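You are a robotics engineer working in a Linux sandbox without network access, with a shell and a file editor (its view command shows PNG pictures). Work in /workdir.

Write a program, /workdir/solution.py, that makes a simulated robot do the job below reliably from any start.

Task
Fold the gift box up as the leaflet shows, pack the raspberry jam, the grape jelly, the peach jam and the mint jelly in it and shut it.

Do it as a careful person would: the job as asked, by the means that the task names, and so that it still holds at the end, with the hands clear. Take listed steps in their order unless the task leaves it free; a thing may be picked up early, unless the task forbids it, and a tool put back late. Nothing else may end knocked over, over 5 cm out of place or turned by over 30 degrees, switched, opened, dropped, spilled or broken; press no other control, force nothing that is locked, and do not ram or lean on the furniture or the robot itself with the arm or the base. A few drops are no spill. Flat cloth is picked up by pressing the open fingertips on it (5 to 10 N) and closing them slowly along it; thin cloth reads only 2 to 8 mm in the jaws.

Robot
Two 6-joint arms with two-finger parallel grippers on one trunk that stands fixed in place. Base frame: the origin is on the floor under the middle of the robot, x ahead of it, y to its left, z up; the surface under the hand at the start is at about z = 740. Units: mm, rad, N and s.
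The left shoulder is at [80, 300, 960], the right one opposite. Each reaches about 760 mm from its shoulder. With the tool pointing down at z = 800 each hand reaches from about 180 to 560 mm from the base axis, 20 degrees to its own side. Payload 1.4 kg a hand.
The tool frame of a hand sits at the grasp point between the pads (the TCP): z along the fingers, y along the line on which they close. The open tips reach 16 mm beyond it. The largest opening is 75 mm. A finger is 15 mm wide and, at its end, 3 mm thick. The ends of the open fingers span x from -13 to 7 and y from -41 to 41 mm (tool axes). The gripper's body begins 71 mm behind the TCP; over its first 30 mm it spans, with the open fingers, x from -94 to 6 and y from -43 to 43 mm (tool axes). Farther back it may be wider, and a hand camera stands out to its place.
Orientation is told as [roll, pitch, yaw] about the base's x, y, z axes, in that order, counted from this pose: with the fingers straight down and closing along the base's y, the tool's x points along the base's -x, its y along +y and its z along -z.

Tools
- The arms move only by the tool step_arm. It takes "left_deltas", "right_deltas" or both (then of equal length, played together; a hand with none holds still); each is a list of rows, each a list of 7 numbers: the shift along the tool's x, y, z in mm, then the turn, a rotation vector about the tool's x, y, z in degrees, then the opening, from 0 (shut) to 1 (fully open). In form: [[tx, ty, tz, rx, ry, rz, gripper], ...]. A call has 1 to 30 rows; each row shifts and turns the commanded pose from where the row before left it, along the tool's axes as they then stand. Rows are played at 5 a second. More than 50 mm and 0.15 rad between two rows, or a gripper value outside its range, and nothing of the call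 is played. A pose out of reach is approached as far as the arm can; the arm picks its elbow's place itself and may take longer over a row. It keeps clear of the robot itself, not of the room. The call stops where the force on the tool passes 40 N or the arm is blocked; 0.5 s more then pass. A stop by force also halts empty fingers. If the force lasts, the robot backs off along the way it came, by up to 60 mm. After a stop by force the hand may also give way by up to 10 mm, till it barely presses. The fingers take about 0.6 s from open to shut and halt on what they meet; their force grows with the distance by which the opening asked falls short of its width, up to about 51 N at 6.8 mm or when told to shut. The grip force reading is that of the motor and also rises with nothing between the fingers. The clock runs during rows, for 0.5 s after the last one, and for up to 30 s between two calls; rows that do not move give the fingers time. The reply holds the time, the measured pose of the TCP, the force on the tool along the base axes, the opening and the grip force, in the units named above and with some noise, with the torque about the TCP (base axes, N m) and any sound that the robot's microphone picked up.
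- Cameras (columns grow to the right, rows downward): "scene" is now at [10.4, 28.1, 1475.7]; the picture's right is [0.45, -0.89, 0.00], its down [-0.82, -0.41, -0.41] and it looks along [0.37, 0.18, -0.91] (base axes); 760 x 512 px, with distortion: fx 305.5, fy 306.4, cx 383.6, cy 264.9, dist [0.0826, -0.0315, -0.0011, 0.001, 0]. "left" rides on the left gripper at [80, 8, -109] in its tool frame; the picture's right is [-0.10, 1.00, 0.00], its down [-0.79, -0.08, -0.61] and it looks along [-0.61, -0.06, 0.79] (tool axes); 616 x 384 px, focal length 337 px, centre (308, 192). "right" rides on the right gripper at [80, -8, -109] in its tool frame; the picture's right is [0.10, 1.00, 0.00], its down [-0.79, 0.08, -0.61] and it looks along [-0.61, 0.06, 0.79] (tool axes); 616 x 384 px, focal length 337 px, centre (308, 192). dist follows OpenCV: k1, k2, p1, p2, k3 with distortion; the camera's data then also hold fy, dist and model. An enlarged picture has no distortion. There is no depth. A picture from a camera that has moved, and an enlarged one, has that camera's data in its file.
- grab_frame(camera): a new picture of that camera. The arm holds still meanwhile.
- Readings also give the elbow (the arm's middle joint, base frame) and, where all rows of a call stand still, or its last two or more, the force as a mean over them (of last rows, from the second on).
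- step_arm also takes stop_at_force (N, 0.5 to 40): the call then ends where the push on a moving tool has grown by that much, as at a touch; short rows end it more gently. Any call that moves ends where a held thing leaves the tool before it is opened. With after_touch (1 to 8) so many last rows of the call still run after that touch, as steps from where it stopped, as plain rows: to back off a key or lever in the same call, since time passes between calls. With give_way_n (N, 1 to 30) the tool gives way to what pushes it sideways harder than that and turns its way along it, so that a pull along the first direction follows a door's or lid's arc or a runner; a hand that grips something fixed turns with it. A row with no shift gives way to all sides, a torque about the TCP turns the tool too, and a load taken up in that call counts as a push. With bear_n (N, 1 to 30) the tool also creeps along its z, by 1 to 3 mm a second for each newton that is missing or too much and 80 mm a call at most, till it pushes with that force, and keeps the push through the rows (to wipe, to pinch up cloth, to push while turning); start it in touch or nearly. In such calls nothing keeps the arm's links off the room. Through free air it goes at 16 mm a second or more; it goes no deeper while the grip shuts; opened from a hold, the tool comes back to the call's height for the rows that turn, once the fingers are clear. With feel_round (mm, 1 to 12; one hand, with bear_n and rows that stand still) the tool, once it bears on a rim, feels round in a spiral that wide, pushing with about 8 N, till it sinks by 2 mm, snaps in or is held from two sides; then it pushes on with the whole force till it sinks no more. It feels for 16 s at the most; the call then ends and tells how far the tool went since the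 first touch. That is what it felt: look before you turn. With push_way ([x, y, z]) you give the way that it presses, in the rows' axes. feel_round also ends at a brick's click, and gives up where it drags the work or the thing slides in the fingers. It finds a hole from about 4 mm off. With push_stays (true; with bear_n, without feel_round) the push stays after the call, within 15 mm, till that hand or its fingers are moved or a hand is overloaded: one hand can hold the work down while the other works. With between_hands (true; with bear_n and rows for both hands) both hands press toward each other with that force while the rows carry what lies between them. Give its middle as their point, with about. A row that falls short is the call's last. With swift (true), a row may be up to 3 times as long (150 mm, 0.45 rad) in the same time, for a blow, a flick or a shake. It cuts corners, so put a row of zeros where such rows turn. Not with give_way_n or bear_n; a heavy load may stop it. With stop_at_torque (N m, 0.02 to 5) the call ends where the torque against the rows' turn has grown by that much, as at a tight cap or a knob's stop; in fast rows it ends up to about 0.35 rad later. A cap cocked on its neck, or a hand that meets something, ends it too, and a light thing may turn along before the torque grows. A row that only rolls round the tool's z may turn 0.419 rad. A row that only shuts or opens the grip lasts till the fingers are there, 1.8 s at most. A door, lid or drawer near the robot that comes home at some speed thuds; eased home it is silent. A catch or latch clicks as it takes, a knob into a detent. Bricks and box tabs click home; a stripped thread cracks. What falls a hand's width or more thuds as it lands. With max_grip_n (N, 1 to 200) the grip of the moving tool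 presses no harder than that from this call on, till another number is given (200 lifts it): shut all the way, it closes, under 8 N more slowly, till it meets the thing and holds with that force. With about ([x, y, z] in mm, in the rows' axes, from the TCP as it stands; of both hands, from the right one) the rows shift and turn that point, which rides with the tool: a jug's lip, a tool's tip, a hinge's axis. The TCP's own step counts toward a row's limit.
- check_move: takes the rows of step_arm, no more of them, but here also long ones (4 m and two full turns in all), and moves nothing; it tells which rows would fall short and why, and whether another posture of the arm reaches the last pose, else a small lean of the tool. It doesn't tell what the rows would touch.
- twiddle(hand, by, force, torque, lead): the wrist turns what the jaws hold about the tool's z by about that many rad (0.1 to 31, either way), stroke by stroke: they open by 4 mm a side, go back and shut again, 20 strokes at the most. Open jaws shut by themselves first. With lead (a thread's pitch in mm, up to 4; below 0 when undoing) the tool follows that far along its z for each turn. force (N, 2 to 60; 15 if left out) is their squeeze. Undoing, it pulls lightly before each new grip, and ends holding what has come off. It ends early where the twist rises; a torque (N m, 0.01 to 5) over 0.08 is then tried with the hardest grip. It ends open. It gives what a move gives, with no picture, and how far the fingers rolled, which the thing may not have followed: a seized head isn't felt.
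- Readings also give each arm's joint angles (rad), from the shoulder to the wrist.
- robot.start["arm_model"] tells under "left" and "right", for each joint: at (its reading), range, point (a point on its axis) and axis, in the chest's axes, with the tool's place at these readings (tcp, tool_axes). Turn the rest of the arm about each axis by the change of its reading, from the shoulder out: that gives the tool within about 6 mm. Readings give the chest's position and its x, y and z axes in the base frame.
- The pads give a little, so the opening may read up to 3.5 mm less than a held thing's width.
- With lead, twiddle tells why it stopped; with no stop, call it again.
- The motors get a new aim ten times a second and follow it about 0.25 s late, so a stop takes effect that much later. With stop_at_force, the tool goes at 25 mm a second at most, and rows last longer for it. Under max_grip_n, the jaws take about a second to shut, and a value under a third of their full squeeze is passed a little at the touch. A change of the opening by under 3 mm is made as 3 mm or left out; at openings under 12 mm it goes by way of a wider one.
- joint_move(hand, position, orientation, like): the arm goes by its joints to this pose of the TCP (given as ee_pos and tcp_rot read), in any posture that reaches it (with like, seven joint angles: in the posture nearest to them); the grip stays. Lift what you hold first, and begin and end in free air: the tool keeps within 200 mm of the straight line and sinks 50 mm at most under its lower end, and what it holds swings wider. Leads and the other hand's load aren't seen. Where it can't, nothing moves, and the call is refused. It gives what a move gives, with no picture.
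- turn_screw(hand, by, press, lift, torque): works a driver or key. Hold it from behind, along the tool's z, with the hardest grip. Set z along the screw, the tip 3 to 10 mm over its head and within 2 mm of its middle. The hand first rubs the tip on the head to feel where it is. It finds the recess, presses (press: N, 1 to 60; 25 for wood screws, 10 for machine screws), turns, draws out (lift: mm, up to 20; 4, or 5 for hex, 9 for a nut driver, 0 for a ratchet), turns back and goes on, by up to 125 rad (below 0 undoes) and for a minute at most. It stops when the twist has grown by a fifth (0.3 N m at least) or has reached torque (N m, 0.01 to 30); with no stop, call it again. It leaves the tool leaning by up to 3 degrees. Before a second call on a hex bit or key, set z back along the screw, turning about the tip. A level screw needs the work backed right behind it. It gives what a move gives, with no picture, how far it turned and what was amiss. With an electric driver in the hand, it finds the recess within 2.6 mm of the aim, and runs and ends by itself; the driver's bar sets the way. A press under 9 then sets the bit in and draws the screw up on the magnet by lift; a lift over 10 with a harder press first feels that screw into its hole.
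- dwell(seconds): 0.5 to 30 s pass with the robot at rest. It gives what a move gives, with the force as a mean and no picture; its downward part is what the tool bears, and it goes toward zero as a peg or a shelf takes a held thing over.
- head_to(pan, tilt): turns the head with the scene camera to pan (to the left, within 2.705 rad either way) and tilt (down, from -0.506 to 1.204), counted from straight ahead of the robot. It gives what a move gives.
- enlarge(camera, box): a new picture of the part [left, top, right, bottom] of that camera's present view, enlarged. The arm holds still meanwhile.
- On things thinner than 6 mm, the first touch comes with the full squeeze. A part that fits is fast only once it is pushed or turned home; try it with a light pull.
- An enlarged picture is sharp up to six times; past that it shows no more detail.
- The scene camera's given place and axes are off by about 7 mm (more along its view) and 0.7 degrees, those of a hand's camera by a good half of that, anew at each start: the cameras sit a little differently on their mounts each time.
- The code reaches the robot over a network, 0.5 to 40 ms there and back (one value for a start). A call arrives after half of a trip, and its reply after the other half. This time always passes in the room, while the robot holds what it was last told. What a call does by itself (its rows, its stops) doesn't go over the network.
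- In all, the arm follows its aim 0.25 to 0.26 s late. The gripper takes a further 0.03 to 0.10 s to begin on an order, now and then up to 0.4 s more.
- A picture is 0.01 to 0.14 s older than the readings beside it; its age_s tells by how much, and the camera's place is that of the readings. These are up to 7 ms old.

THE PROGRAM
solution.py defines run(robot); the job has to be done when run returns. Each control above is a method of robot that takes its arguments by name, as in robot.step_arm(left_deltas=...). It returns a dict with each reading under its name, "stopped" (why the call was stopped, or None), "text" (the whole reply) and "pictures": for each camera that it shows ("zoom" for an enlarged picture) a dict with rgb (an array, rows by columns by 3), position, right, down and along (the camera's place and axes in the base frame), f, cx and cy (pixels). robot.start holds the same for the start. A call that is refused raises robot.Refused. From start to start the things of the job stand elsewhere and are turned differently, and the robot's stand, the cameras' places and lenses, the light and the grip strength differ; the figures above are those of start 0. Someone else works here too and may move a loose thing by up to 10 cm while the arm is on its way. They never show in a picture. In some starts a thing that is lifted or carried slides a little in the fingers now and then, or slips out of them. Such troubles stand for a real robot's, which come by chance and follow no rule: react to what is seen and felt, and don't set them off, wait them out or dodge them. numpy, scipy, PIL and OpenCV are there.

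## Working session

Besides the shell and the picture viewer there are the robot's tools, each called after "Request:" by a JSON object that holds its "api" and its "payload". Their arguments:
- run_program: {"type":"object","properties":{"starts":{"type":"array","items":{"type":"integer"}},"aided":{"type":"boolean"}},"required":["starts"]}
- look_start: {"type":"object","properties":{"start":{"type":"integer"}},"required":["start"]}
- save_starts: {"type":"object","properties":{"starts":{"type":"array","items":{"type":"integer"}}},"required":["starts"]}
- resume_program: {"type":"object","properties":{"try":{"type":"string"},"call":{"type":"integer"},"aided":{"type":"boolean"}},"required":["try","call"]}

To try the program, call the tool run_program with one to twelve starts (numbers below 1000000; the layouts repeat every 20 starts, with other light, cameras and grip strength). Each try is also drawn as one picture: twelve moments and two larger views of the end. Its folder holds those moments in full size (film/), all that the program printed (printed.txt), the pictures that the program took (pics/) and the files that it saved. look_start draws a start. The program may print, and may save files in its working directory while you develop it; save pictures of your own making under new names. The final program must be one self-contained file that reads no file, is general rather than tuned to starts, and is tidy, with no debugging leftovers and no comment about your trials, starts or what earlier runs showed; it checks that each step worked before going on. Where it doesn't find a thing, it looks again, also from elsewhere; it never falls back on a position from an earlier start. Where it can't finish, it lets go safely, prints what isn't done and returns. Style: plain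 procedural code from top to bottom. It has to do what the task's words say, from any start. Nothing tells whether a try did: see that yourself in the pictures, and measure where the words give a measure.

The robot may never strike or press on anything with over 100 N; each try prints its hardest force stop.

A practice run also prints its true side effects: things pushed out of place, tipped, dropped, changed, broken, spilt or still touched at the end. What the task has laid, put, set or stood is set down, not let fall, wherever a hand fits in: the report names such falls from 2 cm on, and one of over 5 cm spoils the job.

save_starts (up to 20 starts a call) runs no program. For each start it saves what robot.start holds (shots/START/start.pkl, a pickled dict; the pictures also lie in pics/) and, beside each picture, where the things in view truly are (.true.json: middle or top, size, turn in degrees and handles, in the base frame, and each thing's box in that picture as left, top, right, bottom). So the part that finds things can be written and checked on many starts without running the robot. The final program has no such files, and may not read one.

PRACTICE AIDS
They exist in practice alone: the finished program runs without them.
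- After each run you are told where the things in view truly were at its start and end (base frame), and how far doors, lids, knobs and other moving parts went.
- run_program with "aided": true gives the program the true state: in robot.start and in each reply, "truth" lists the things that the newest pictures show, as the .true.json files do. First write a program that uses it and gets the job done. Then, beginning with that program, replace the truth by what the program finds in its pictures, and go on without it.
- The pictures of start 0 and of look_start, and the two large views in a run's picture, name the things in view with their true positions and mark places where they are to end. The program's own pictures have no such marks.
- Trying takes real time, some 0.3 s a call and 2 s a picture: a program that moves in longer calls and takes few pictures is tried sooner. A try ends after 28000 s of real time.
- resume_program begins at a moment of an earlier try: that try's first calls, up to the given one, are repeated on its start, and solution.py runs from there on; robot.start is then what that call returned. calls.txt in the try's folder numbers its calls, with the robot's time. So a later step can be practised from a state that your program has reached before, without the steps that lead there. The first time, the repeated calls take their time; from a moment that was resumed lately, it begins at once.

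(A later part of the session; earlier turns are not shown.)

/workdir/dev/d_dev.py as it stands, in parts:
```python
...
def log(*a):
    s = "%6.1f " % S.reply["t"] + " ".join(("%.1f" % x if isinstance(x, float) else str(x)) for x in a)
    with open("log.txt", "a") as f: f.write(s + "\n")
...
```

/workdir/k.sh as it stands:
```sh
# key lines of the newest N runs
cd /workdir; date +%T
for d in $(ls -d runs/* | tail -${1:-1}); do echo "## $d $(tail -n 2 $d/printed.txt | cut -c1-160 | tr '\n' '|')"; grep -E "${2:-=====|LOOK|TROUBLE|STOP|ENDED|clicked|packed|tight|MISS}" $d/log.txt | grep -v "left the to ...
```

Request:
{"api": "run_program", "payload": {"starts": [2,11,12,13], "aided": true}}

```text
start 2: the program ran to its end; ended at 274 s after 216 calls; force stops 2, the hardest at 40 N; side effects: none; picture: runs/045_start2/film.png
truly, at the start (base frame, mm): gift box middle [384.0, -2.0, 741.0], turned -88.0 degrees; raspberry jam middle [479.0, 220.0, 761.0], turned -178.0 degrees; gift box inside top [388.0, -2.0, 743.0], turned -88.0 degrees; grape jelly middle [597.0, 288.0, 761.0], turned 22.0 degrees; peach jam middle [460.0, -335.0, 761.0], turned -1.0 degrees; mint jelly middle [593.0, -352.0, 761.0], turned -43.0 degrees; gift box left outer wall middle [379.0, 154.0, 741.0], turned to -0.0 degrees (shut 90.0, open 0.0); gift box left wall top middle [378.0, 190.0, 741.0], turned to -0.0 degrees (shut 90.0, open 0.0); gift box left front ear middle [308.0, 133.0, 741.0], turned to -0.0 degrees (shut 90.0, open 0.0); gift box left inner wall middle [377.0, 224.0, 741.0], turned to -0.0 degrees (shut 90.0, open 0.0); gift box left back ear middle [452.0, 138.0, 741.0], turned to 0.0 degrees (shut 90.0, open 0.0); gift box right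 front ear middle [316.0, -142.0, 741.0], turned to -0.0 degrees (shut 90.0, open 0.0); gift box left lid wing middle [525.0, 137.0, 741.0], turned to 0.0 degrees (shut 90.0, open 0.0); gift box front wall middle [310.0, -4.0, 741.0], turned to -0.0 degrees (shut 90.0, open 0.0); gift box right outer wall middle [388.0, -158.0, 741.0], turned to -0.0 degrees (shut 90.0, open 0.0); gift box right wall top middle [389.0, -194.0, 741.0], turned to -0.0 degrees (shut 90.0, open 0.0)
truly, at the end (base frame, mm): gift box middle [404.0, -9.0, 742.0], turned -75.0 degrees; raspberry jam middle [528.0, 354.0, 761.0], turned 180.0 degrees; gift box inside top [408.0, -8.0, 743.0], turned -75.0 degrees; grape jelly middle [597.0, 288.0, 761.0], turned 22.0 degrees; peach jam middle [498.0, -450.0, 761.0], turned -1.0 degrees; mint jelly middle [593.0, -352.0, 761.0], turned -43.0 degrees; gift box left inner wall middle [345.0, 210.0, 742.0], turned to -0.0 degrees (shut 90.0, open 0.0); gift box left wall top middle [354.0, 177.0, 742.0], turned to -0.0 degrees (shut 90.0, open 0.0); gift box right front ear middle [378.0, -159.0, 762.0], turned to 0.0 degrees (shut 90.0, open 0.0); gift box right inner wall middle [463.0, -228.0, 742.0], turned to -0.0 degrees (shut 90.0, open 0.0); gift box left outer wall middle [364.0, 142.0, 742.0], turned to 0.2 degrees (shut 90.0, open 0.0); gift box left front ear middle [306.0, 107.0, 762.0], turned to 0.0 degrees (shut 90.0, open 0.0); gift box right wall top middle [454.0, -194.0, 742.0], turned to -0.0 degrees (shut 90.0, open 0.0); gift box right outer wall middle [445.0, -159.0, 742.0], turned to 0.0 degrees (shut 90.0, open 0.0); gift box left back ear middle [438.0, 143.0, 742.0], turned to 0.1 degrees (shut 90.0, open 0.0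)
truly, parts that move: gift box left outer wall turns from 90 (shut) to 0 (open) degrees: -0 at the start, -0 to 1.8 on the way, 0.2 at the end; gift box left wall top turns from 90 (shut) to 0 (open) degrees: -0 at the start, -0 to -0 on the way, -0 at the end; gift box left front ear turns from 90 (shut) to 0 (open) degrees: -0 at the start, -0 to -0 on the way, 0 at the end; gift box left inner wall turns from 90 (shut) to 0 (open) degrees: -0 at the start, -0 to -0 on the way, -0 at the end; gift box left back ear turns from 90 (shut) to 0 (open) degrees: 0 at the start, 0 to 0.1 on the way, 0.1 at the end; gift box right front ear turns from 90 (shut) to 0 (open) degrees: -0 at the start, -0 to -0 on the way, 0 at the end; gift box left lid wing turns from 90 (shut) to 0 (open) degrees: 0 at the start, 0 to 0 on the way, 0 at the end; gift box front wall turns from 90 (shut) to 0 (open) degrees: -0 at the start, -0 to 101 on the way, 40.9 at the end
Stopped: couldn't raise the back wall
Not done: raise the front and back walls; turn the ears in; roll the side walls over; pack the jars; bend the lid's flaps; shut the lid

start 11: the program ran to its end; ended at 151 s after 120 calls; force stops 0; side effects: none; picture: runs/045_start11/film.png
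truly, at the start (base frame, mm): gift box middle [297.0, -20.0, 741.0], turned -98.0 degrees; raspberry jam middle [389.0, 228.0, 761.0], turned 102.0 degrees; gift box inside top [301.0, -20.0, 743.0], turned -98.0 degrees; grape jelly middle [523.0, 241.0, 761.0], turned 38.0 degrees; peach jam middle [276.0, -370.0, 761.0], turned -20.0 degrees; mint jelly middle [447.0, -240.0, 761.0], turned -94.0 degrees; gift box right back ear middle [350.0, -166.0, 741.0], turned to 0.0 degrees (shut 90.0, open 0.0); gift box right outer wall middle [277.0, -174.0, 741.0], turned to -0.0 degrees (shut 90.0, open 0.0); gift box right wall top middle [272.0, -210.0, 741.0], turned to -0.0 degrees (shut 90.0, open 0.0); gift box right lid wing middle [423.0, -173.0, 741.0], turned to 0.0 degrees (shut 90.0, open 0.0); gift box right inner wall middle [267.0, -244.0, 741.0], turned to -0.0 degrees (shut 90.0, open 0.0); gift box left outer wall middle [318.0, 135.0, 741.0], turned to -0.0 degrees (shut 90.0, open 0.0); gift box left back ear middle [387.0, 107.0, 741.0], turned to 0.0 degrees (shut 90.0, open 0.0); gift box left wall top middle [323.0, 170.0, 741.0], turned to -0.0 degrees (shut 90.0, open 0.0); gift box left front ear middle [244.0, 127.0, 741.0], turned to -0.0 degrees (shut 90.0, open 0.0); gift box right front ear middle [207.0, -146.0, 741.0], turned to -0.0 degrees (shut 90.0, open 0.0)
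truly, at the end (base frame, mm): gift box middle [301.0, -1.0, 742.0], turned -93.0 degrees; raspberry jam middle [489.0, 452.0, 761.0], turned 123.0 degrees; gift box inside top [305.0, -1.0, 743.0], turned -93.0 degrees; grape jelly middle [521.0, 325.0, 761.0], turned 38.0 degrees; peach jam middle [338.0, -439.0, 761.0], turned -16.0 degrees; mint jelly middle [523.0, -339.0, 761.0], turned -96.0 degrees; gift box right inner wall middle [289.0, -227.0, 742.0], turned to -0.0 degrees (shut 90.0, open 0.0); gift box left inner wall middle [314.0, 225.0, 742.0], turned to -0.0 degrees (shut 90.0, open 0.0); gift box right wall top middle [291.0, -193.0, 742.0], turned to 0.0 degrees (shut 90.0, open 0.0); gift box left wall top middle [312.0, 191.0, 742.0], turned to 0.1 degrees (shut 90.0, open 0.0); gift box right outer wall middle [293.0, -157.0, 742.0], turned to 0.0 degrees (shut 90.0, open 0.0); gift box right front ear middle [222.0, -135.0, 742.0], turned to 0.0 degrees (shut 90.0, open 0.0); gift box left outer wall middle [310.0, 155.0, 741.0], turned to -0.0 degrees (shut 90.0, open 0.0); gift box left front ear middle [237.0, 140.0, 742.0], turned to 0.0 degrees (shut 90.0, open 0.0); gift box right back ear middle [366.0, -143.0, 742.0], turned to 0.0 degrees (shut 90.0, open 0.0); gift box left back ear middle [381.0, 133.0, 742.0], turned to 0.0 degrees (shut 90.0, open 0.0)
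truly, parts that move: gift box right back ear turns from 90 (shut) to 0 (open) degrees: 0 at the start, 0 to 0 on the way, 0 at the end; gift box right outer wall turns from 90 (shut) to 0 (open) degrees: -0 at the start, -0 to -0 on the way, 0 at the end; gift box right wall top turns from 90 (shut) to 0 (open) degrees: -0 at the start, -0 to -0 on the way, 0 at the end; gift box right lid wing turns from 90 (shut) to 0 (open) degrees: 0 at the start, 0 to 0 on the way, 0 at the end; gift box right inner wall turns from 90 (shut) to 0 (open) degrees: -0 at the start, -0 to -0 on the way, -0 at the end; gift box left outer wall turns from 90 (shut) to 0 (open) degrees: -0 at the start, -0 to -0 on the way, -0 at the end; gift box left back ear turns from 90 (shut) to 0 (open) degrees: 0 at the start, 0 to 0 on the way, 0 at the end; gift box left wall top turns from 90 (shut) to 0 (open) degrees: -0 at the start, -0 to 0.1 on the way, 0.1 at the end
Stopped: couldn't slide the blank into reach
Not done: make room to work; offset; raise the front and back walls; turn the ears in; roll the side walls over; pack the jars; bend the lid's flaps; shut the lid

start 12: the program ran to its end; ended at 66 s after 56 calls; force stops 0; side effects: none; picture: runs/045_start12/film.png
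truly, at the start (base frame, mm): gift box middle [359.0, 212.0, 741.0], turned -83.0 degrees; raspberry jam middle [262.0, 463.0, 761.0], turned 79.0 degrees; gift box inside top [363.0, 213.0, 743.0], turned -83.0 degrees; grape jelly middle [626.0, 254.0, 761.0], turned -155.0 degrees; peach jam middle [593.0, -242.0, 761.0], turned -5.0 degrees; mint jelly middle [486.0, -149.0, 761.0], turned 168.0 degrees; gift box left front ear middle [270.0, 339.0, 741.0], turned to -0.0 degrees (shut 90.0, open 0.0); gift box left outer wall middle [339.0, 367.0, 741.0], turned to -0.0 degrees (shut 90.0, open 0.0); gift box front wall middle [285.0, 203.0, 741.0], turned to -0.0 degrees (shut 90.0, open 0.0); gift box left wall top middle [334.0, 402.0, 741.0], turned to -0.0 degrees (shut 90.0, open 0.0); gift box left back ear middle [413.0, 358.0, 741.0], turned to 0.0 degrees (shut 90.0, open 0.0); gift box back wall middle [432.0, 221.0, 741.0], turned to -0.0 degrees (shut 90.0, open 0.0); gift box left inner wall middle [330.0, 437.0, 741.0], turned to -0.0 degrees (shut 90.0, open 0.0); gift box left lid wing middle [485.0, 364.0, 741.0], turned to 0.0 degrees (shut 90.0, open 0.0); gift box lid middle [504.0, 231.0, 741.0], turned to -0.0 degrees (shut 90.0, open 0.0); gift box right front ear middle [305.0, 66.0, 741.0], turned to -0.0 degrees (shut 90.0, open 0.0)
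truly, at the end (base frame, mm): gift box middle [359.0, 212.0, 741.0], turned -83.0 degrees; raspberry jam middle [262.0, 463.0, 761.0], turned 79.0 degrees; gift box inside top [363.0, 213.0, 743.0], turned -83.0 degrees; grape jelly middle [626.0, 254.0, 761.0], turned -155.0 degrees; peach jam middle [593.0, -242.0, 761.0], turned -5.0 degrees; mint jelly middle [486.0, -149.0, 761.0], turned 168.0 degrees; gift box left inner wall middle [330.0, 437.0, 741.0], turned to -0.0 degrees (shut 90.0, open 0.0); gift box left front ear middle [270.0, 339.0, 741.0], turned to -0.0 degrees (shut 90.0, open 0.0); gift box left wall top middle [334.0, 402.0, 741.0], turned to -0.0 degrees (shut 90.0, open 0.0); gift box left outer wall middle [339.0, 367.0, 741.0], turned to -0.0 degrees (shut 90.0, open 0.0); gift box left back ear middle [413.0, 358.0, 741.0], turned to 0.0 degrees (shut 90.0, open 0.0); gift box front wall middle [285.0, 203.0, 741.0], turned to -0.0 degrees (shut 90.0, open 0.0); gift box left lid wing middle [485.0, 364.0, 741.0], turned to 0.0 degrees (shut 90.0, open 0.0); gift box back wall middle [432.0, 221.0, 741.0], turned to -0.0 degrees (shut 90.0, open 0.0); gift box lid middle [504.0, 231.0, 741.0], turned to -0.0 degrees (shut 90.0, open 0.0); gift box right front ear middle [305.0, 66.0, 741.0], turned to -0.0 degrees (shut 90.0, open 0.0)
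truly, parts that move: gift box left front ear turns from 90 (shut) to 0 (open) degrees: -0 at the start, -0 to -0 on the way, -0 at the end; gift box left outer wall turns from 90 (shut) to 0 (open) degrees: -0 at the start, -0 to -0 on the way, -0 at the end; gift box front wall turns from 90 (shut) to 0 (open) degrees: -0 at the start, -0 to -0 on the way, -0 at the end; gift box left wall top turns from 90 (shut) to 0 (open) degrees: -0 at the start, -0 to -0 on the way, -0 at the end; gift box left back ear turns from 90 (shut) to 0 (open) degrees: 0 at the start, 0 to 0 on the way, 0 at the end; gift box back wall turns from 90 (shut) to 0 (open) degrees: -0 at the start, -0 to -0 on the way, -0 at the end; gift box left inner wall turns from 90 (shut) to 0 (open) degrees: -0 at the start, -0 to -0 on the way, -0 at the end; gift box left lid wing turns from 90 (shut) to 0 (open) degrees: 0 at the start, 0 to 0 on the way, 0 at the end
Stopped: the hands' cameras didn't get a steady view of the flat box
Not done: make room to work; offset; raise the front and back walls; turn the ears in; roll the side walls over; pack the jars; bend the lid's flaps; shut the lid

start 13: the program ran to its end; ended at 886 s after 774 calls; force stops 2, the hardest at 40 N; side effects: none; picture: runs/045_start13/film.png
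truly, at the start (base frame, mm): gift box middle [396.0, 92.0, 741.0], turned -115.0 degrees; raspberry jam middle [596.0, 317.0, 761.0], turned -133.0 degrees; gift box inside top [400.0, 90.0, 743.0], turned -115.0 degrees; grape jelly middle [375.0, 348.0, 761.0], turned 108.0 degrees; peach jam middle [558.0, -246.0, 761.0], turned -161.0 degrees; mint jelly middle [532.0, -163.0, 761.0], turned -124.0 degrees; gift box left front ear middle [389.0, 247.0, 741.0], turned to -0.0 degrees (shut 90.0, open 0.0); gift box left outer wall middle [462.0, 233.0, 741.0], turned to -0.0 degrees (shut 90.0, open 0.0); gift box left wall top middle [477.0, 266.0, 741.0], turned to -0.0 degrees (shut 90.0, open 0.0); gift box front wall middle [329.0, 123.0, 741.0], turned to -0.0 degrees (shut 90.0, open 0.0); gift box left inner wall middle [492.0, 297.0, 741.0], turned to -0.0 degrees (shut 90.0, open 0.0); gift box left back ear middle [520.0, 186.0, 741.0], turned to 0.0 degrees (shut 90.0, open 0.0); gift box back wall middle [463.0, 61.0, 741.0], turned to -0.0 degrees (shut 90.0, open 0.0); gift box left lid wing middle [584.0, 153.0, 741.0], turned to 0.0 degrees (shut 90.0, open 0.0); gift box right front ear middle [272.0, -2.0, 741.0], turned to -0.0 degrees (shut 90.0, open 0.0); gift box lid middle [529.0, 30.0, 741.0], turned to -0.0 degrees (shut 90.0, open 0.0)
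truly, at the end (base frame, mm): gift box middle [375.0, -6.0, 741.0], turned -90.0 degrees; raspberry jam middle [363.0, 74.0, 764.0], turned -131.0 degrees; gift box inside top [379.0, -7.0, 743.0], turned -90.0 degrees; grape jelly middle [367.0, 27.0, 764.0], turned 136.0 degrees; peach jam middle [371.0, -25.0, 764.0], turned -162.0 degrees; mint jelly middle [359.0, -78.0, 764.0], turned -124.0 degrees; gift box right wall top middle [374.0, -127.0, 807.0], turned to 80.1 degrees (shut 90.0, open 0.0); gift box right lid wing middle [379.0, -117.0, 831.0], turned to 93.1 degrees (shut 90.0, open 0.0); gift box left wall top middle [375.0, 114.0, 807.0], turned to 79.3 degrees (shut 90.0, open 0.0); gift box left lid wing middle [380.0, 104.0, 831.0], turned to 92.6 degrees (shut 90.0, open 0.0); gift box right outer wall middle [374.0, -130.0, 774.0], turned to 89.6 degrees (shut 90.0, open 0.0); gift box left outer wall middle [375.0, 117.0, 774.0], turned to 89.6 degrees (shut 90.0, open 0.0); gift box right inner wall middle [374.0, -123.0, 776.0], turned to 99.2 degrees (shut 90.0, open 0.0); gift box left inner wall middle [375.0, 110.0, 776.0], turned to 100.0 degrees (shut 90.0, open 0.0)
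truly, parts that move: gift box left front ear turns from 90 (shut) to 0 (open) degrees: -0 at the start, -8.8 to 143.5 on the way, 89.3 at the end; gift box left outer wall turns from 90 (shut) to 0 (open) degrees: -0 at the start, -0 to 90.4 on the way, 89.6 at the end; gift box left wall top turns from 90 (shut) to 0 (open) degrees: -0 at the start, -0.3 to 99.4 on the way, 79.3 at the end; gift box front wall turns from 90 (shut) to 0 (open) degrees: -0 at the start, -0 to 140.6 on the way, 88.1 at the end; gift box left inner wall turns from 90 (shut) to 0 (open) degrees: -0 at the start, -0 to 110 on the way, 100 at the end; gift box left back ear turns from 90 (shut) to 0 (open) degrees: 0 at the start, -4.5 to 132.4 on the way, 89.3 at the end; gift box back wall turns from 90 (shut) to 0 (open) degrees: -0 at the start, -0.4 to 91.2 on the way, 89.5 at the end; gift box left lid wing turns from 90 (shut) to 0 (open) degrees: 0 at the start, 0 to 159.9 on the way, 92.6 at the end
The box is folded, packed and shut.
```

```bash
cd /workdir; sh k.sh 4
```

```text
18:16:35
## runs/045_start11 Stopped: couldn't slide the blank into reach|Not done: make room to work; offset; raise the front and back walls; turn the ears in; roll the side walls over; pack the jars; bend the lid's flaps; shut the l|
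 35.0 ===== stand the jars aside 0
 98.1 ===== stand the jars aside 1
 115.6 ===== slide the blank into reach 0
 127.5 ===== slide the blank into reach 1
 138.8 ===== slide the blank into reach 2
## runs/045_start12 Stopped: the hands' cameras didn't get a steady view of the flat box|Not done: make room to work; offset; raise the front and back walls; turn the ears in; roll the side walls over; pack the jars; bend the lid's flaps; shut the l|
## runs/045_start13 The box is folded, packed and shut.|
 38.1 ===== stand the jars aside 0
 86.1 ===== slide the blank into reach 0
 102.2 ===== slide the blank into reach 1
 172.0 ===== raise the front wall 0
 205.1 STOP stopped in row 1 (right hand): the force on the tool passed its limit at 40 N (the readings are from after the
 205.1 TROUBLE stopped in row 1 (right hand): the force on the tool passed its limit at 40 N (the readings are from after the stop); th
 206.8 MISS left 16.5 [ 0.5 1.1 1.1 1.5 1.1 -1.2]
 206.8 MISS left 33.7 [ 0.5 1.1 1. 1.5 1.1 -1.2]
 206.8 MISS left 54.0 [ 0.5 1.2 0.9 1.5 1.1 -1.2]
 218.8 LOOK [384.7 19. ] -1.4 0 missing ['front']
 218.8 ===== raise the front wall 1
 278.4 LOOK [380.7 18. ] -2.4 0 missing ['front']
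 278.4 ===== raise the back wall 0
 303.4 STOP stopped in row 3 (left hand): the force on the tool passed its limit at 40 N (the readings are from after the 
 303.4 TROUBLE stopped in row 3 (left hand): the force on the tool passed its limit at 40 N (the readings are from after the stop); the
 317.1 LOOK [365.8 39.1] -1.4 9 missing ['back']
 317.1 ===== raise the back wall 1
 378.4 LOOK [363.9 51.1] 0.6 0 missing ['back']
 378.4 ===== slide the box into reach 0
 390.2 LOOK [402.6 -2.1] -0.4 0 missing []
 390.2 ===== turn the right ears in 0
 438.1 LOOK [403.6 -1.1] -0.4 0 RFE=85 missing ['right back ear']
 438.1 ===== turn the left ears in 0
 484.9 LOOK [405.5 -6.2] -0.4 0 LFE=82 RBE=81 RFE=85 missing ['left back ear']
 484.9 ===== roll the right side wall 0
 532.0 clicked False
 539.1 LOOK [407.5 -8.2] -0.4 0 LFE=82 RBE=89 RFE=89 RI=103 RO=90 RT=76 missing []
 539.1 ===== roll the right side wall 1
 569.3 clicked True
 578.2 LOOK [406.5 -9.2] -0.4 0 LFE=82 RBE=89 RFE=89 RI=99 RO=90 RT=80 missing []
 578.2 ===== roll the left side wall 0
 624.1 clicked False
 632.8 LOOK [411.5 -8.2] -0.4 0 LFE=89 LI=103 LO=90 LT=76 RBE=89 RFE=89 RI=99 RO=90 RT=80 missing []
 632.8 ===== slide the box into reach 0
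 645.1 LOOK [403.6 -2.1] -0.4 0 LFE=89 LI=102 LO=90 LT=77 RFE=89 RI=99 RO=90 RT=80 missing []
 645.1 ===== set the back wall upright 0
 668.3 LOOK [403.6 -0.1] 0.6 0 LFE=89 LI=102 LO=90 LT=77 RFE=89 RI=99 RO=90 RT=80 missing ['back']
 668.3 ===== pack the raspberry jam 0
 690.7 LOOK [402.6 3.9] -0.4 0 LFE=89 LI=100 LO=90 LT=79 RFE=89 RI=99 RO=90 RT=80 missing []
 690.7 packed {'r': '10,75'}
 690.7 ===== pack the grape jelly 0
 714.0 LOOK [402.6 3.9] -0.4 0 LFE=89 LI=100 LO=90 LT=79 RFE=89 RI=99 RO=90 RT=80 missing []
 714.0 packed {'g': '11,28', 'r': '11,79'}
 714.0 ===== pack the peach jam 0
 737.1 LOOK [402.6 3.9] -0.4 0 LFE=89 LI=100 LO=90 LT=79 RFE=89 RI=99 RO=90 RT=80 missing []
 737.1 packed {'g': '12,33', 'r': '11,79', 'p': '13,-19'}
 737.1 ===== pack the mint jelly 0
 760.4 LOOK [402.6 3.9] -0.4 0 LFE=89 LI=100 LO=90 LT=79 RFE=89 RI=99 RO=90 RT=80 missing []
 760.4 packed {'m': '7,-70', 'g': '12,33', 'r': '11,79', 'p': '13,-18'}
 760.4 ===== bend the left wing 0
 793.3 LOOK [402.6 3.9] -0.4 0 LFE=89 LI=100 LO=90 LT=79 LW=93 RFE=89 RI=99 RO=90 RT=80 missing []
 793.3 ===== bend the right wing 0
 825.4 LOOK [402.6 3.9] -0.4 0 LFE=89 LI=100 LO=90 LT=79 LW=93 RFE=89 RI=99 RO=90 RT=80 RW=93 missing []
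 825.4 ===== bend the tuck flap 0
 853.3 LOOK [402.6 4.9] -0.4 0 LFE=89 LI=100 LO=90 LT=79 LW=93 RFE=89 RI=99 RO=90 RT=80 RW=93 missing ['tuck']
 853.3 ===== shut the lid 0
 877.2 FOLLOW ENDED
 885.7 LOOK [369.6 -0.9] -0.4 0 LFE=89 LI=100 LO=90 LT=79 LW=93 RFE=89 RI=99 RO=90 RT=80 RW=93 missing ['lid', 'tuck']
## runs/045_start2 Stopped: couldn't raise the back wall|Not done: raise the front and back walls; turn the ears in; roll the side walls over; pack the jars; bend the lid's flaps; shut the lid|
 34.8 ===== stand the jars aside 0
 126.4 ===== raise the front wall 0
 189.0 LOOK [408.8 -3.6] 14.6 1 missing ['front']
 189.0 ===== raise the back wall 0
 202.3 MISS right 12.0 [0.1 1.6 0.4 0.6 0.7 0.3]
 202.3 MISS right 33.4 [0.1 1.6 0.4 0.6 0.7 0.3]
 203.3 STOP stopped in row 3 (right hand): the force on the tool passed its limit at 40 N (the readings are from after the
 203.3 TROUBLE stopped in row 3 (right hand): the force on the tool passed its limit at 40 N (the readings are from after the stop); th
 216.1 LOOK [407.8 -3.6] 14.6 0 missing ['back']
 216.1 ===== raise the back wall 1
 224.0 STOP stopped in row 9 (right hand): the force on the tool passed its limit at 40 N (the readings are from after the
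 224.0 TROUBLE stopped in row 9 (right hand): the force on the tool passed its limit at 40 N (the readings are from after the stop); th
 236.3 LOOK [407.8 -3.6] 14.6 0 missing ['back']
 236.3 ===== raise the back wall 2
 248.5 MISS right 17.7 [0.1 1.6 0.4 0.6 0.7 0.3]
 259.3 MISS right 7.5 [0.2 1.7 0.4 0.7 0.6 0.4]
 259.3 MISS right 113.7 [0.2 1.9 0.4 0.9 0.5 0.4]
 259.3 TROUBLE the right arm can't reach there
 274.3 LOOK [403.8 -5.5] 14.6 0 missing ['back']
```

View /workdir/runs/045_start13/film.png

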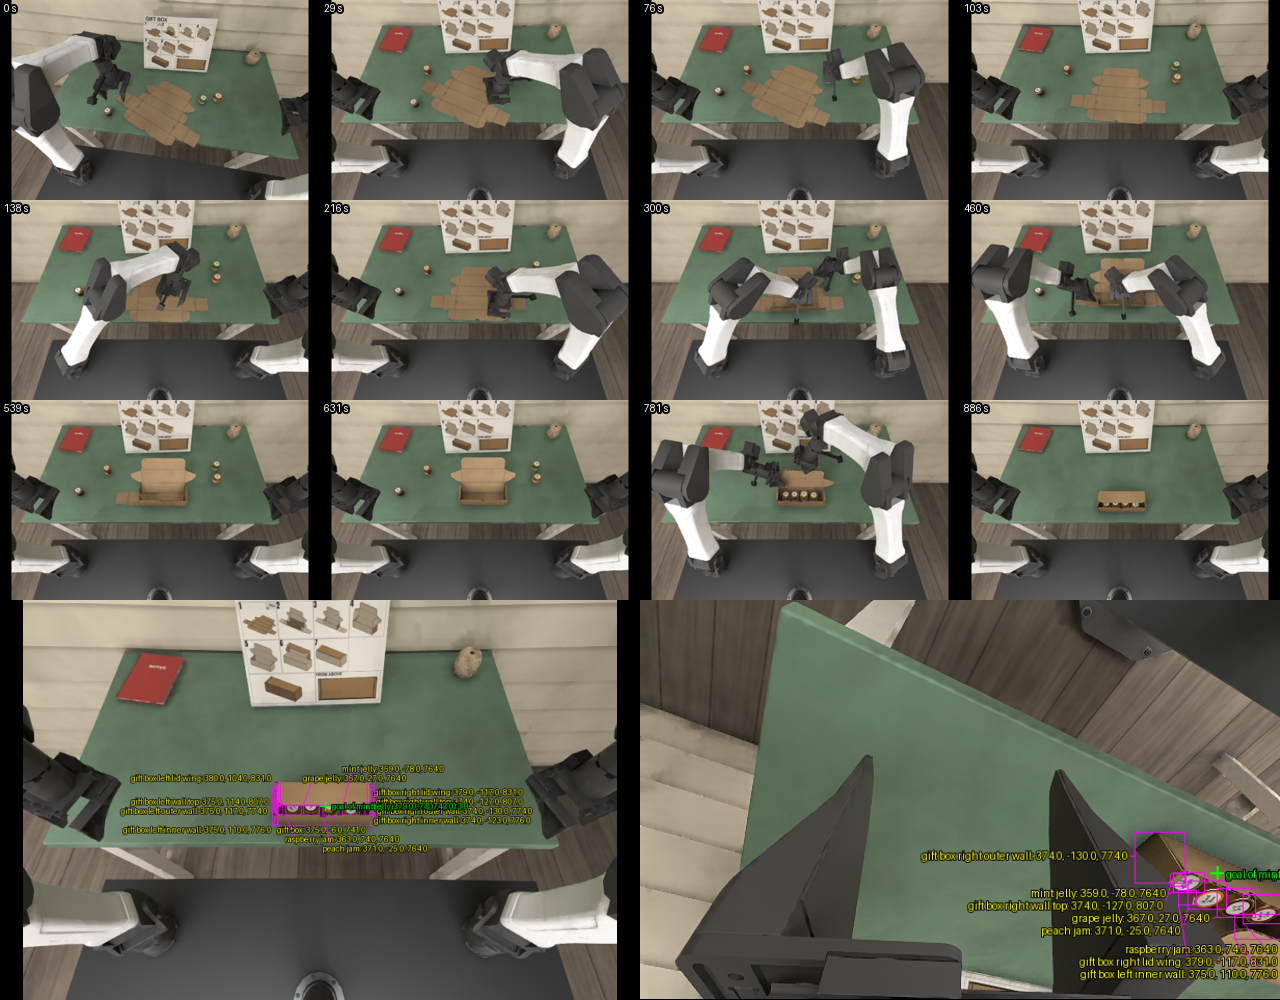

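```bash
cd /workdir; f(){ grep -v SAVED runs/045_start$1/log.txt | awk -v a=$2 -v b=$3 '$1>=a && $1<=b' | cut -c1-${4:-130} | sed 's/  */ /g'; }; echo "# 12"; f 12 0 30; echo "# 11"; f 11 90 152; echo "# 2";  f 2 118 190
```

```text
# 12
 1.6 blank [362. 226. 740.] 6.0 0.9 822
 1.6 leaflet [[677.9609382736868, -59.71999999999997], [675.2510316133813, 375.28000000000003]]
 1.6 jars {'m': '483,-139', 'p': '590,-233', 'r': '264,474', 'g': '626,263'}
 5.8 left view 605 misses 0.1 0.1 True
 8.2 left view 500 misses 0.4 0.4 True
 11.0 left view 637 misses 0.5 0.8 True
 16.4 right view 581 misses 0.0 0.0 True
 20.0 right view 508 misses 0.7 0.7 True
 23.0 blank [358. 222. 740.] 6.0 0.8 814
 26.5 left view 575 misses 0.1 0.1 True
 29.6 left view 503 misses 0.5 0.5 True
# 11
 90.0 jar l 58,263,28 e -1,-1,-1 F 0,0,1 g42 
 91.9 STOP stopped in row 5 (left hand): the held thing left the tool; the commanded pose is now the measured one
 91.9 TROUBLE stopped in row 5 (left hand): the held thing left the tool; the commanded pose is now the measured one
 98.1 jars {'p': '343,-445', 'm': '528,-347', 'r': '408,251', 'g': '531,318'}
 98.1 ===== stand the jars aside 1
 98.1 aside r 408,251 500,450 True
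 101.2 sight r 408,251 407,253
 102.4 sight r 407,253 407,254
 106.4 jar l 62,293,27 e 1,0,0 F 0,-1,0 g42 
 115.6 jars {'p': '343,-445', 'm': '528,-347', 'r': '500,445', 'g': '531,318'}
 115.6 blank [302. -26. 740.] -8.0 0.8 770
 115.6 ===== slide the blank into reach 0
 121.4 drag l 19,140,3 e 1,0,0 F -1,-1,10 g30 
 121.4 drag r 19,-140,3 e 1,0,0 F 0,0,8 g30 
 123.4 dragged l 32,130,3 e -12,10,0 F 5,-7,13 g30 
 123.4 dragged r 16,-141,3 e 4,1,0 F -2,-2,6 g30 
 127.5 blank [306. -10. 740.] -4.0 0.8 771
 127.5 ===== slide the blank into reach 1
 132.9 drag l 19,141,3 e 1,-1,0 F 0,0,9 g30 
 132.9 drag r 20,-139,3 e 0,-1,0 F 0,1,8 g30 
 134.7 dragged l 31,133,4 e -11,7,-1 F 3,-4,13 g30 
 134.7 dragged r 20,-142,3 e 0,2,0 F -2,-2,4 g30 
 138.8 blank [310. -6. 740.] -4.0 0.8 784
 138.8 ===== slide the blank into reach 2
 144.2 drag l 20,140,3 e 0,0,0 F 0,0,11 g30 
 144.2 drag r 21,-139,3 e -1,-1,0 F 1,2,11 g30 
 146.1 dragged l 31,133,4 e -11,7,-1 F 3,-3,12 g30 
 146.1 dragged r 18,-145,3 e 2,5,0 F -1,-1,3 g30 
 150.0 blank [310. -6. 740.] -4.0 0.8 788
# 2
 119.9 right view 612 misses 1.7 2.5 True
 122.8 right view 432 misses 2.0 2.7 True
 126.4 blank [382. 2. 740.] 2.0 0.9 818
 126.4 TRUTH ([384.0, -2.0, 741.0], -88.0, 0) 
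 126.4 offset [-0.2 6.5] -0.4
 126.4 ===== raise the front wall 0
 130.3 astride TRUTH ([384.0, -2.0, 741.0], -88.0, 0) 
 134.4 grip l -36,110,1 e 1,-2,2 F -2,0,26 g72 
 134.4 grip r -36,-110,1 e 1,2,2 F 0,1,23 g71 
 136.0 tilt 8 l -36,110,1 e 0,-2,2 F -5,-2,28 g71 front=10 
 136.0 tilt 8 r -35,-108,2 e -1,0,1 F -1,2,23 g70 
 137.0 tilt 16 l -38,111,2 e 2,-3,1 F -6,-1,27 g70 front=19 
 137.0 tilt 16 r -36,-110,1 e -1,2,2 F -2,2,24 g69 
 138.3 tilt 28 l -42,112,3 e 2,-4,1 F -3,1,25 g64 front=3 
 138.3 tilt 28 r -41,-112,2 e 1,4,2 F -2,0,22 g64 
 139.4 tilt 38 l -42,112,4 e 2,-4,0 F -2,0,24 g64 
 139.4 tilt 38 r -42,-113,4 e 2,5,1 F -3,0,21 g64 
 146.3 grip l -38,108,2 e 2,0,1 F -1,-2,23 g69 
 146.3 grip r -37,-107,2 e 2,-1,1 F -5,2,24 g70 
 147.9 tilt 8 l -40,110,2 e 4,-2,1 F -5,-1,23 g68 front=14 
 147.9 tilt 8 r -37,-108,2 e 1,0,2 F -4,1,21 g69 
 149.0 tilt 16 l -41,110,2 e 4,-2,1 F -3,0,22 g68 front=22 
 149.0 tilt 16 r -38,-109,2 e 2,1,1 F -4,1,21 g69 
 150.3 tilt 28 l -45,111,3 e 5,-3,1 F -4,0,19 g63 front=33 
 150.3 tilt 28 r -43,-110,2 e 4,2,1 F -3,1,18 g64 
 151.4 tilt 38 l -45,111,5 e 6,-3,-1 F -5,0,20 g63 front=43 
 151.4 tilt 38 r -44,-111,4 e 5,3,0 F -4,0,17 g63 
 157.4 STOP stopped in row 1 (right hand): the held thing left the tool; the commanded pose is now the measured one
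 159.8 30 r -60,-105,3 e 7,3,1 F -4,2,18 g30 front=63 
 167.6 press l 66,72,3 e 9,-2,0 F 2,4,29 g74 
 169.1 STOP stopped in row 3 (right hand): the held thing left the tool; the commanded pose is now the measured one
 170.7 f r -69,-95,53 e 12,5,-2 F -5,-3,1 g30 back=10 front=61 LO=2 RO=2 
 171.7 f r -51,-93,54 e 8,3,-1 F -6,-2,2 g30 front=76 
 172.6 f r -35,-95,52 e 5,5,0 F -5,-3,1 g30 front=81 
 173.3 f r -28,-95,48 e 10,5,0 F -6,-2,0 g30 back=6 front=90 
 174.0 f r -19,-96,43 e 9,6,0 F -7,-3,3 g30 back=2 front=97 
 174.8 f r -9,-94,36 e 6,4,0 F -6,-3,3 g30 back=0 front=101 RO=0 
 175.5 f r -3,-93,34 e 3,3,0 F -5,-3,1 g30 front=97 LO=0 
 189.0 LOOK [408.8 -3.6] 14.6 1 missing ['front']
 189.0 ===== raise the back wall 0
```

```bash
cd /workdir; ls runs | tail -5; cat > f.sh <<'E'
# f.sh run t0 t1 [width] : a stretch of a run's log
grep -v SAVED /workdir/runs/$1/log.txt | awk -v a=$2 -v b=$3 '$1>=a && $1<=b' | cut -c1-${4:-130} | sed 's/  */ /g; s/stopped in row//; s/: the held thing left.*/ slip/'
E
sh f.sh 045_start13 195 279 120 | grep -v "tilt\|view"; echo; sh f.sh 045_start13 279 378 120; echo; sh f.sh 045_start13 853 880 120
```

```text
044_start2
045_start11
045_start12
045_start13
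045_start2
 195.1 grip l -50,108,-3 e 7,0,5 F -2,-1,33 g56 front=-0 
 195.1 grip r -28,-107,0 e -5,-1,3 F -8,1,26 g74 
 205.1 STOP  1 (right hand): the force on the tool passed its limit at 40 N (the readings are from after t
 205.1 TROUBLE  1 (right hand): the force on the tool passed its limit at 40 N (the readings are from afte
 206.8 MISS left 16.5 [ 0.5 1.1 1.1 1.5 1.1 -1.2]
 206.8 MISS left 33.7 [ 0.5 1.1 1. 1.5 1.1 -1.2]
 206.8 MISS left 54.0 [ 0.5 1.2 0.9 1.5 1.1 -1.2]
 218.8 LOOK [384.7 19. ] -1.4 0 missing ['front']
 218.8 ===== raise the front wall 1
 223.0 astride TRUTH ([390.0, 14.0, 742.0], -91.0, 0) front=6
 227.1 grip l -32,108,-1 e -1,0,4 F -4,-1,27 g73 
 227.1 grip r -37,-108,1 e 2,0,2 F -4,2,15 g70 
 239.2 grip l -35,109,1 e -2,-1,2 F -4,0,26 g68 front=21 
 239.2 grip r -37,-108,1 e 2,0,2 F -5,1,17 g70 
 249.4 30 r -61,-103,3 e 8,1,1 F -1,1,13 g30 
 258.4 press l 71,70,-2 e 4,0,5 F 1,4,29 g74 front=63 
 260.5 f r -70,-97,54 e 14,7,-2 F -4,-4,0 g30 back=9 LO=2 RO=2 
 261.4 f r -51,-95,52 e 8,5,1 F -5,-2,2 g31 front=80 
 262.3 f r -44,-96,51 e 14,6,1 F -9,-3,1 g31 back=7 front=92 
 263.1 f r -26,-95,48 e 8,5,0 F -6,-1,2 g31 back=9 front=115 
 264.1 f r -8,-90,43 e -1,0,0 F -4,-1,3 g31 back=5 front=136 LFE=-2 RFE=-2 
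 264.8 f r -11,-93,37 e 9,3,-1 F -9,-3,4 g31 back=1 front=138 LFE=-4 LO=0 RFE=-4 RO=0 
 265.5 f r -11,-93,35 e 10,3,-1 F -9,-2,6 g31 front=140 LFE=-6 RFE=-6 
 278.4 LOOK [380.7 18. ] -2.4 0 missing ['front']
 278.4 ===== raise the back wall 0

 287.9 grip l -40,51,12 e -4,-1,3 F 1,-2,-1 g2 front=80 LFE=-1 
 291.1 under r 206,-81,3 e 1,-1,1 F -2,-2,1 g0 LO=3 LT=2 
 300.0 press l 5,-7,-1 e 0,-3,4 F -3,-1,27 g75 front=82 RFE=-1 
 301.1 f r 203,-82,29 e 1,0,4 F -3,0,-1 g0 back=9 lid=5 
 302.0 f r 198,-81,57 e -2,1,3 F 3,1,-2 g0 back=17 lid=9 
 303.4 STOP  3 (left hand): the force on the tool passed its limit at 40 N (the readings are from after th
 303.4 TROUBLE  3 (left hand): the force on the tool passed its limit at 40 N (the readings are from after
 317.1 LOOK [365.8 39.1] -1.4 9 missing ['back']
 317.1 ===== raise the back wall 1
 326.2 grip l -45,50,19 e 1,0,-3 F -1,0,0 g2 back=8 front=72 LO=-0 LT=0 lid=-0 
 329.4 under r 205,-81,6 e 2,-1,-2 F 0,-1,1 g0 LO=3 
 339.3 press l 7,-3,3 e -2,-7,0 F -2,2,26 g74 back=10 front=79 
 340.4 f r 201,-82,31 e 2,0,1 F -3,-2,0 g0 back=14 lid=2 
 341.3 f r 197,-79,58 e -1,-1,2 F 0,-2,-1 g0 back=21 lid=5 
 342.4 f r 181,-79,88 e -3,5,5 F 2,-4,-4 g0 back=31 lid=8 
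 343.6 f r 152,-73,127 e -2,1,-2 F 4,-4,-3 g0 back=49 
 344.7 f r 121,-72,147 e 1,0,-1 F 3,-4,-2 g0 back=62 
 345.6 f r 102,-70,156 e 0,-2,-1 F 3,-1,-3 g0 back=70 
 345.6 up TRUTH ([369.0, 44.0, 741.0], -89.0, 0) 
 353.9 press l 8,239,2 e 2,-5,1 F -2,0,26 g40 LO=-0 lid=2 
 355.0 f r 162,-74,114 e -1,2,1 F 3,1,-2 g0 
 356.1 f r 130,-71,143 e -3,1,-1 F 3,0,-1 g0 LO=3 lid=5 
 357.2 f r 90,-70,160 e 0,0,-1 F 3,-1,-1 g0 lid=7 
 358.5 f r 44,-62,167 e 1,2,0 F 1,-2,0 g0 
 359.6 f r 3,-49,158 e 0,-1,0 F 2,-1,-2 g0 LO=0 
 360.9 f r -29,-44,133 e -1,-1,-2 F -1,1,1 g0 
 362.0 f r -51,-45,108 e 3,0,-2 F 1,0,2 g0 
 362.9 f r -63,-43,90 e 0,-2,-2 F 2,0,2 g0 LBE=-2 lid=10 
 363.6 f r -64,-44,87 e 1,-1,0 F 0,0,2 g0 LBE=-3 
 363.6 over TRUTH ([369.0, 46.0, 742.0], -89.0, 0) 

 853.3 LOOK [402.6 4.9] -0.4 0 LFE=89 LI=100 LO=90 LT=79 LW=93 RFE=89 RI=99 RO=90 RT=80 RW=93 missing ['tuck']
 853.3 ===== shut the lid 0
 858.2 lid TRUTH ([408.0, 0.0, 741.0], -90.0, 0) lid=-0 tuck=76
 859.2 f l -5,9,156 e -3,1,0 F 4,-2,1 g75 lid=2 tuck=83 
 860.1 f l -9,10,139 e 2,0,-1 F 0,1,4 g75 tuck=100 
 861.3 f l -1,10,127 e 0,0,0 F 1,0,2 g52 tuck=117 
 862.5 f l 5,9,125 e -3,1,-1 F 0,1,5 g35 lid=3 tuck=124 
 863.3 f l 0,9,123 e -3,1,-2 F 2,1,5 g35 lid=6 
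 864.0 f l -1,9,120 e -5,1,-2 F 2,1,5 g33 back=91 lid=9 tuck=127 
 864.7 f l -4,8,118 e -7,2,-4 F 3,-1,4 g33 lid=12 
 865.9 f l -6,6,111 e -10,4,-4 F 3,1,6 g30 lid=18 tuck=133 
 866.6 f l -11,6,106 e -10,4,-6 F 2,1,7 g30 lid=24 
 867.3 f l -16,6,98 e -8,4,-5 F 0,1,9 g30 lid=33 tuck=131 
 868.1 f l -25,6,89 e -1,4,-2 F 2,1,6 g31 lid=46 tuck=126 
 868.8 f l -28,6,83 e 0,4,-2 F 3,-1,4 g30 lid=54 tuck=123 
 869.5 f l -29,7,78 e 0,3,-2 F 1,0,4 g30 lid=57 
 870.2 f l -32,9,71 e 0,1,0 F -2,1,7 g30 lid=66 tuck=119 
 871.5 STOP  1 (left hand) slip
 872.2 f l -33,8,73 e 0,2,-5 F 3,-2,3 g28 lid=68 tuck=117 
 873.4 f l -4,8,94 e -10,2,-9 F 3,-2,4 g46 front=87 lid=60 tuck=108 
 874.4 f l 2,9,94 e -17,1,-14 F 3,2,8 g75 front=81 lid=47 tuck=105 
 875.1 f l 0,2,90 e -16,8,-16 F 6,0,12 g75 
 875.8 f l 3,4,83 e -20,6,-13 F 6,4,17 g75 
 876.5 f l -5,-1,78 e -12,11,-11 F 7,3,22 g75 lid=49 
 877.2 f l -6,1,73 e -10,9,-8 F 3,6,27 g75 front=80 
 877.2 FOLLOW ENDED
```

```bash
cd /workdir; sh f.sh 045_start13 172 196 120; sh f.sh 045_start13 227 246 120; sh f.sh 045_start13 499 533 120 | tail -n 22;  sh f.sh 045_start13 560 570 120 | tail -n 6; grep -c view runs/045_start13/log.txt; grep "view" runs/045_start13/log.txt | awk '{printf "%s:%s ", substr($2,1,1), $6}'; grep offset runs/045_start13/log.txt
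```

```text
 172.0 blank [378. 6. 740.] -2.0 0.8 825
 172.0 TRUTH ([385.0, 2.0, 742.0], -91.0, 0) 
 172.0 offset [-5.4 7.5] -0.4
 172.0 ===== raise the front wall 0
 177.3 astride TRUTH ([385.0, 2.0, 742.0], -91.0, 0) 
 181.4 grip l -36,110,2 e 0,-2,1 F -1,0,15 g71 
 181.4 grip r -38,-107,1 e 2,-1,2 F -4,0,21 g69 
 183.0 tilt 8 l -38,110,2 e 1,-2,1 F -1,0,16 g68 front=11 
 183.0 tilt 8 r -38,-107,1 e 2,-1,2 F -5,0,20 g68 
 184.0 tilt 16 l -39,111,2 e 2,-3,1 F -3,1,18 g68 front=20 
 184.0 tilt 16 r -39,-108,1 e 3,0,2 F -5,0,20 g67 
 185.8 STOP  4 (right hand) slip
 186.5 tilt 28 l -43,111,3 e 3,-3,1 F -4,1,16 g63 front=9 
 186.5 tilt 28 r -44,-110,2 e 5,2,2 F -5,0,15 g61 
 187.7 tilt 38 l -46,113,5 e 6,-5,0 F -6,1,23 g62 
 187.7 tilt 38 r -46,-111,4 e 6,3,1 F -7,0,18 g61 
 195.1 grip l -50,108,-3 e 7,0,5 F -2,-1,33 g56 front=-0 
 195.1 grip r -28,-107,0 e -5,-1,3 F -8,1,26 g74 
 227.1 grip l -32,108,-1 e -1,0,4 F -4,-1,27 g73 
 227.1 grip r -37,-108,1 e 2,0,2 F -4,2,15 g70 
 228.7 tilt 8 l -33,108,1 e -3,0,2 F -4,-1,29 g73 front=17 
 228.7 tilt 8 r -38,-108,1 e 1,0,2 F -2,1,15 g68 
 229.7 tilt 16 l -35,109,1 e -1,-1,2 F -5,0,29 g72 front=26 
 229.7 tilt 16 r -38,-108,1 e 1,0,2 F -4,1,16 g67 
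 231.0 tilt 28 l -38,110,3 e 0,-2,1 F -4,1,29 g69 front=39 
 231.0 tilt 28 r -43,-110,3 e 4,2,1 F -4,-1,18 g64 
 232.1 tilt 38 l -38,110,4 e -1,-2,0 F -3,0,26 g67 front=50 
 232.1 tilt 38 r -43,-111,4 e 4,3,0 F -4,-1,20 g63 
 239.2 grip l -35,109,1 e -2,-1,2 F -4,0,26 g68 front=21 
 239.2 grip r -37,-108,1 e 2,0,2 F -5,1,17 g70 
 240.3 tilt 8 l -36,110,1 e 0,-2,2 F -5,0,27 g66 front=33 
 240.3 tilt 8 r -38,-108,1 e 1,0,2 F -2,0,14 g67 
 241.2 tilt 16 l -37,110,2 e 0,-2,1 F -4,1,23 g66 front=42 
 241.2 tilt 16 r -39,-108,1 e 2,0,2 F -3,1,16 g66 
 242.6 tilt 28 l -40,111,3 e 1,-3,0 F -5,1,22 g62 front=55 
 242.6 tilt 28 r -40,-110,2 e 0,2,2 F -2,0,20 g63 
 243.7 tilt 38 l -40,111,5 e 1,-3,0 F -5,1,20 g61 front=65 
 243.7 tilt 38 r -41,-110,3 e 1,2,1 F -3,-1,20 g62 
 505.2 f r -1,-123,121 e 1,1,-2 F 2,-1,-1 g66 RBE=88 RFE=89 RO=88 
 506.3 f r 9,-93,109 e 1,1,2 F -1,-2,0 g69 RBE=90 RI=14 RO=90 RT=30 
 507.2 f r 13,-75,94 e -1,1,-2 F 0,-1,2 g69 RT=53 
 508.1 f r 12,-67,71 e 0,-1,-1 F -1,-2,0 g66 RT=77 
 509.1 f r 13,-69,56 e -1,-1,-1 F -1,0,2 g59 RI=11 RT=95 
 510.3 f r 12,-74,41 e 0,-1,0 F -1,-1,1 g53 RI=23 RT=100 
 511.0 f r 14,-84,28 e -2,0,-1 F -1,0,3 g41 RI=43 
 511.7 f r 13,-93,19 e -1,0,-1 F -2,-1,2 g33 RI=55 
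 513.4 STOP  2 (right hand) slip
 516.1 drag r 9,-119,29 e 1,0,-1 F -2,0,5 g9 front=91 RI=110 RT=70 
 517.0 drag r 12,-118,27 e -2,-1,-5 F -4,-1,14 g9 front=90 
 517.9 drag r 15,-118,26 e -5,-1,-10 F -10,-2,24 g9 
 518.9 drag r 23,-117,24 e -13,-2,-14 F -11,-2,30 g9 
 521.9 drag r 12,-120,31 e -2,1,-3 F 0,0,0 g9 
 522.8 drag r 14,-118,27 e -4,-1,-5 F -4,-2,11 g9 
 523.7 drag r 16,-118,26 e -6,-1,-10 F -9,-2,24 g9 
 524.6 drag r 20,-118,24 e -10,-1,-14 F -11,-2,29 g9 RI=108 RT=72 
 527.8 drag r 11,-122,30 e -1,3,-2 F -2,-1,0 g9 
 528.7 drag r 13,-119,27 e -3,0,-5 F -3,-1,8 g9 
 529.6 drag r 16,-119,26 e -6,0,-10 F -7,-3,22 g9 
 530.5 drag r 22,-117,24 e -12,-2,-14 F -13,-2,30 g9 
 532.0 clicked False
 562.3 f r 12,-69,69 e 0,1,1 F -2,-1,1 g64 
 563.2 f r 11,-70,54 e 1,0,1 F -1,-1,0 g61 RI=101 
 564.4 f r 11,-76,41 e 1,1,0 F -1,-1,0 g53 RT=78 
 565.6 f r 12,-85,25 e 0,1,2 F 0,-1,0 g43 
 566.9 f r 12,-93,18 e 0,0,0 F -1,0,1 g33 
 569.3 clicked True
27
l:2.3 l:0.7 l:1.6 l:0.8 l:0.7 r:0.0 r:1.8 r:1.0 r:0.8 r:0.8 l:1.2 l:1.6 l:2.4 l:1.0 l:1.9 l:1.8 l:2.0 l:1.3 r:2.2 r:2.0 r:0.9 r:0.8 r:0.9 r:2.7 r:1.6 r:1.1 r:2.3  172.0 offset [-5.4  7.5] -0.4
```

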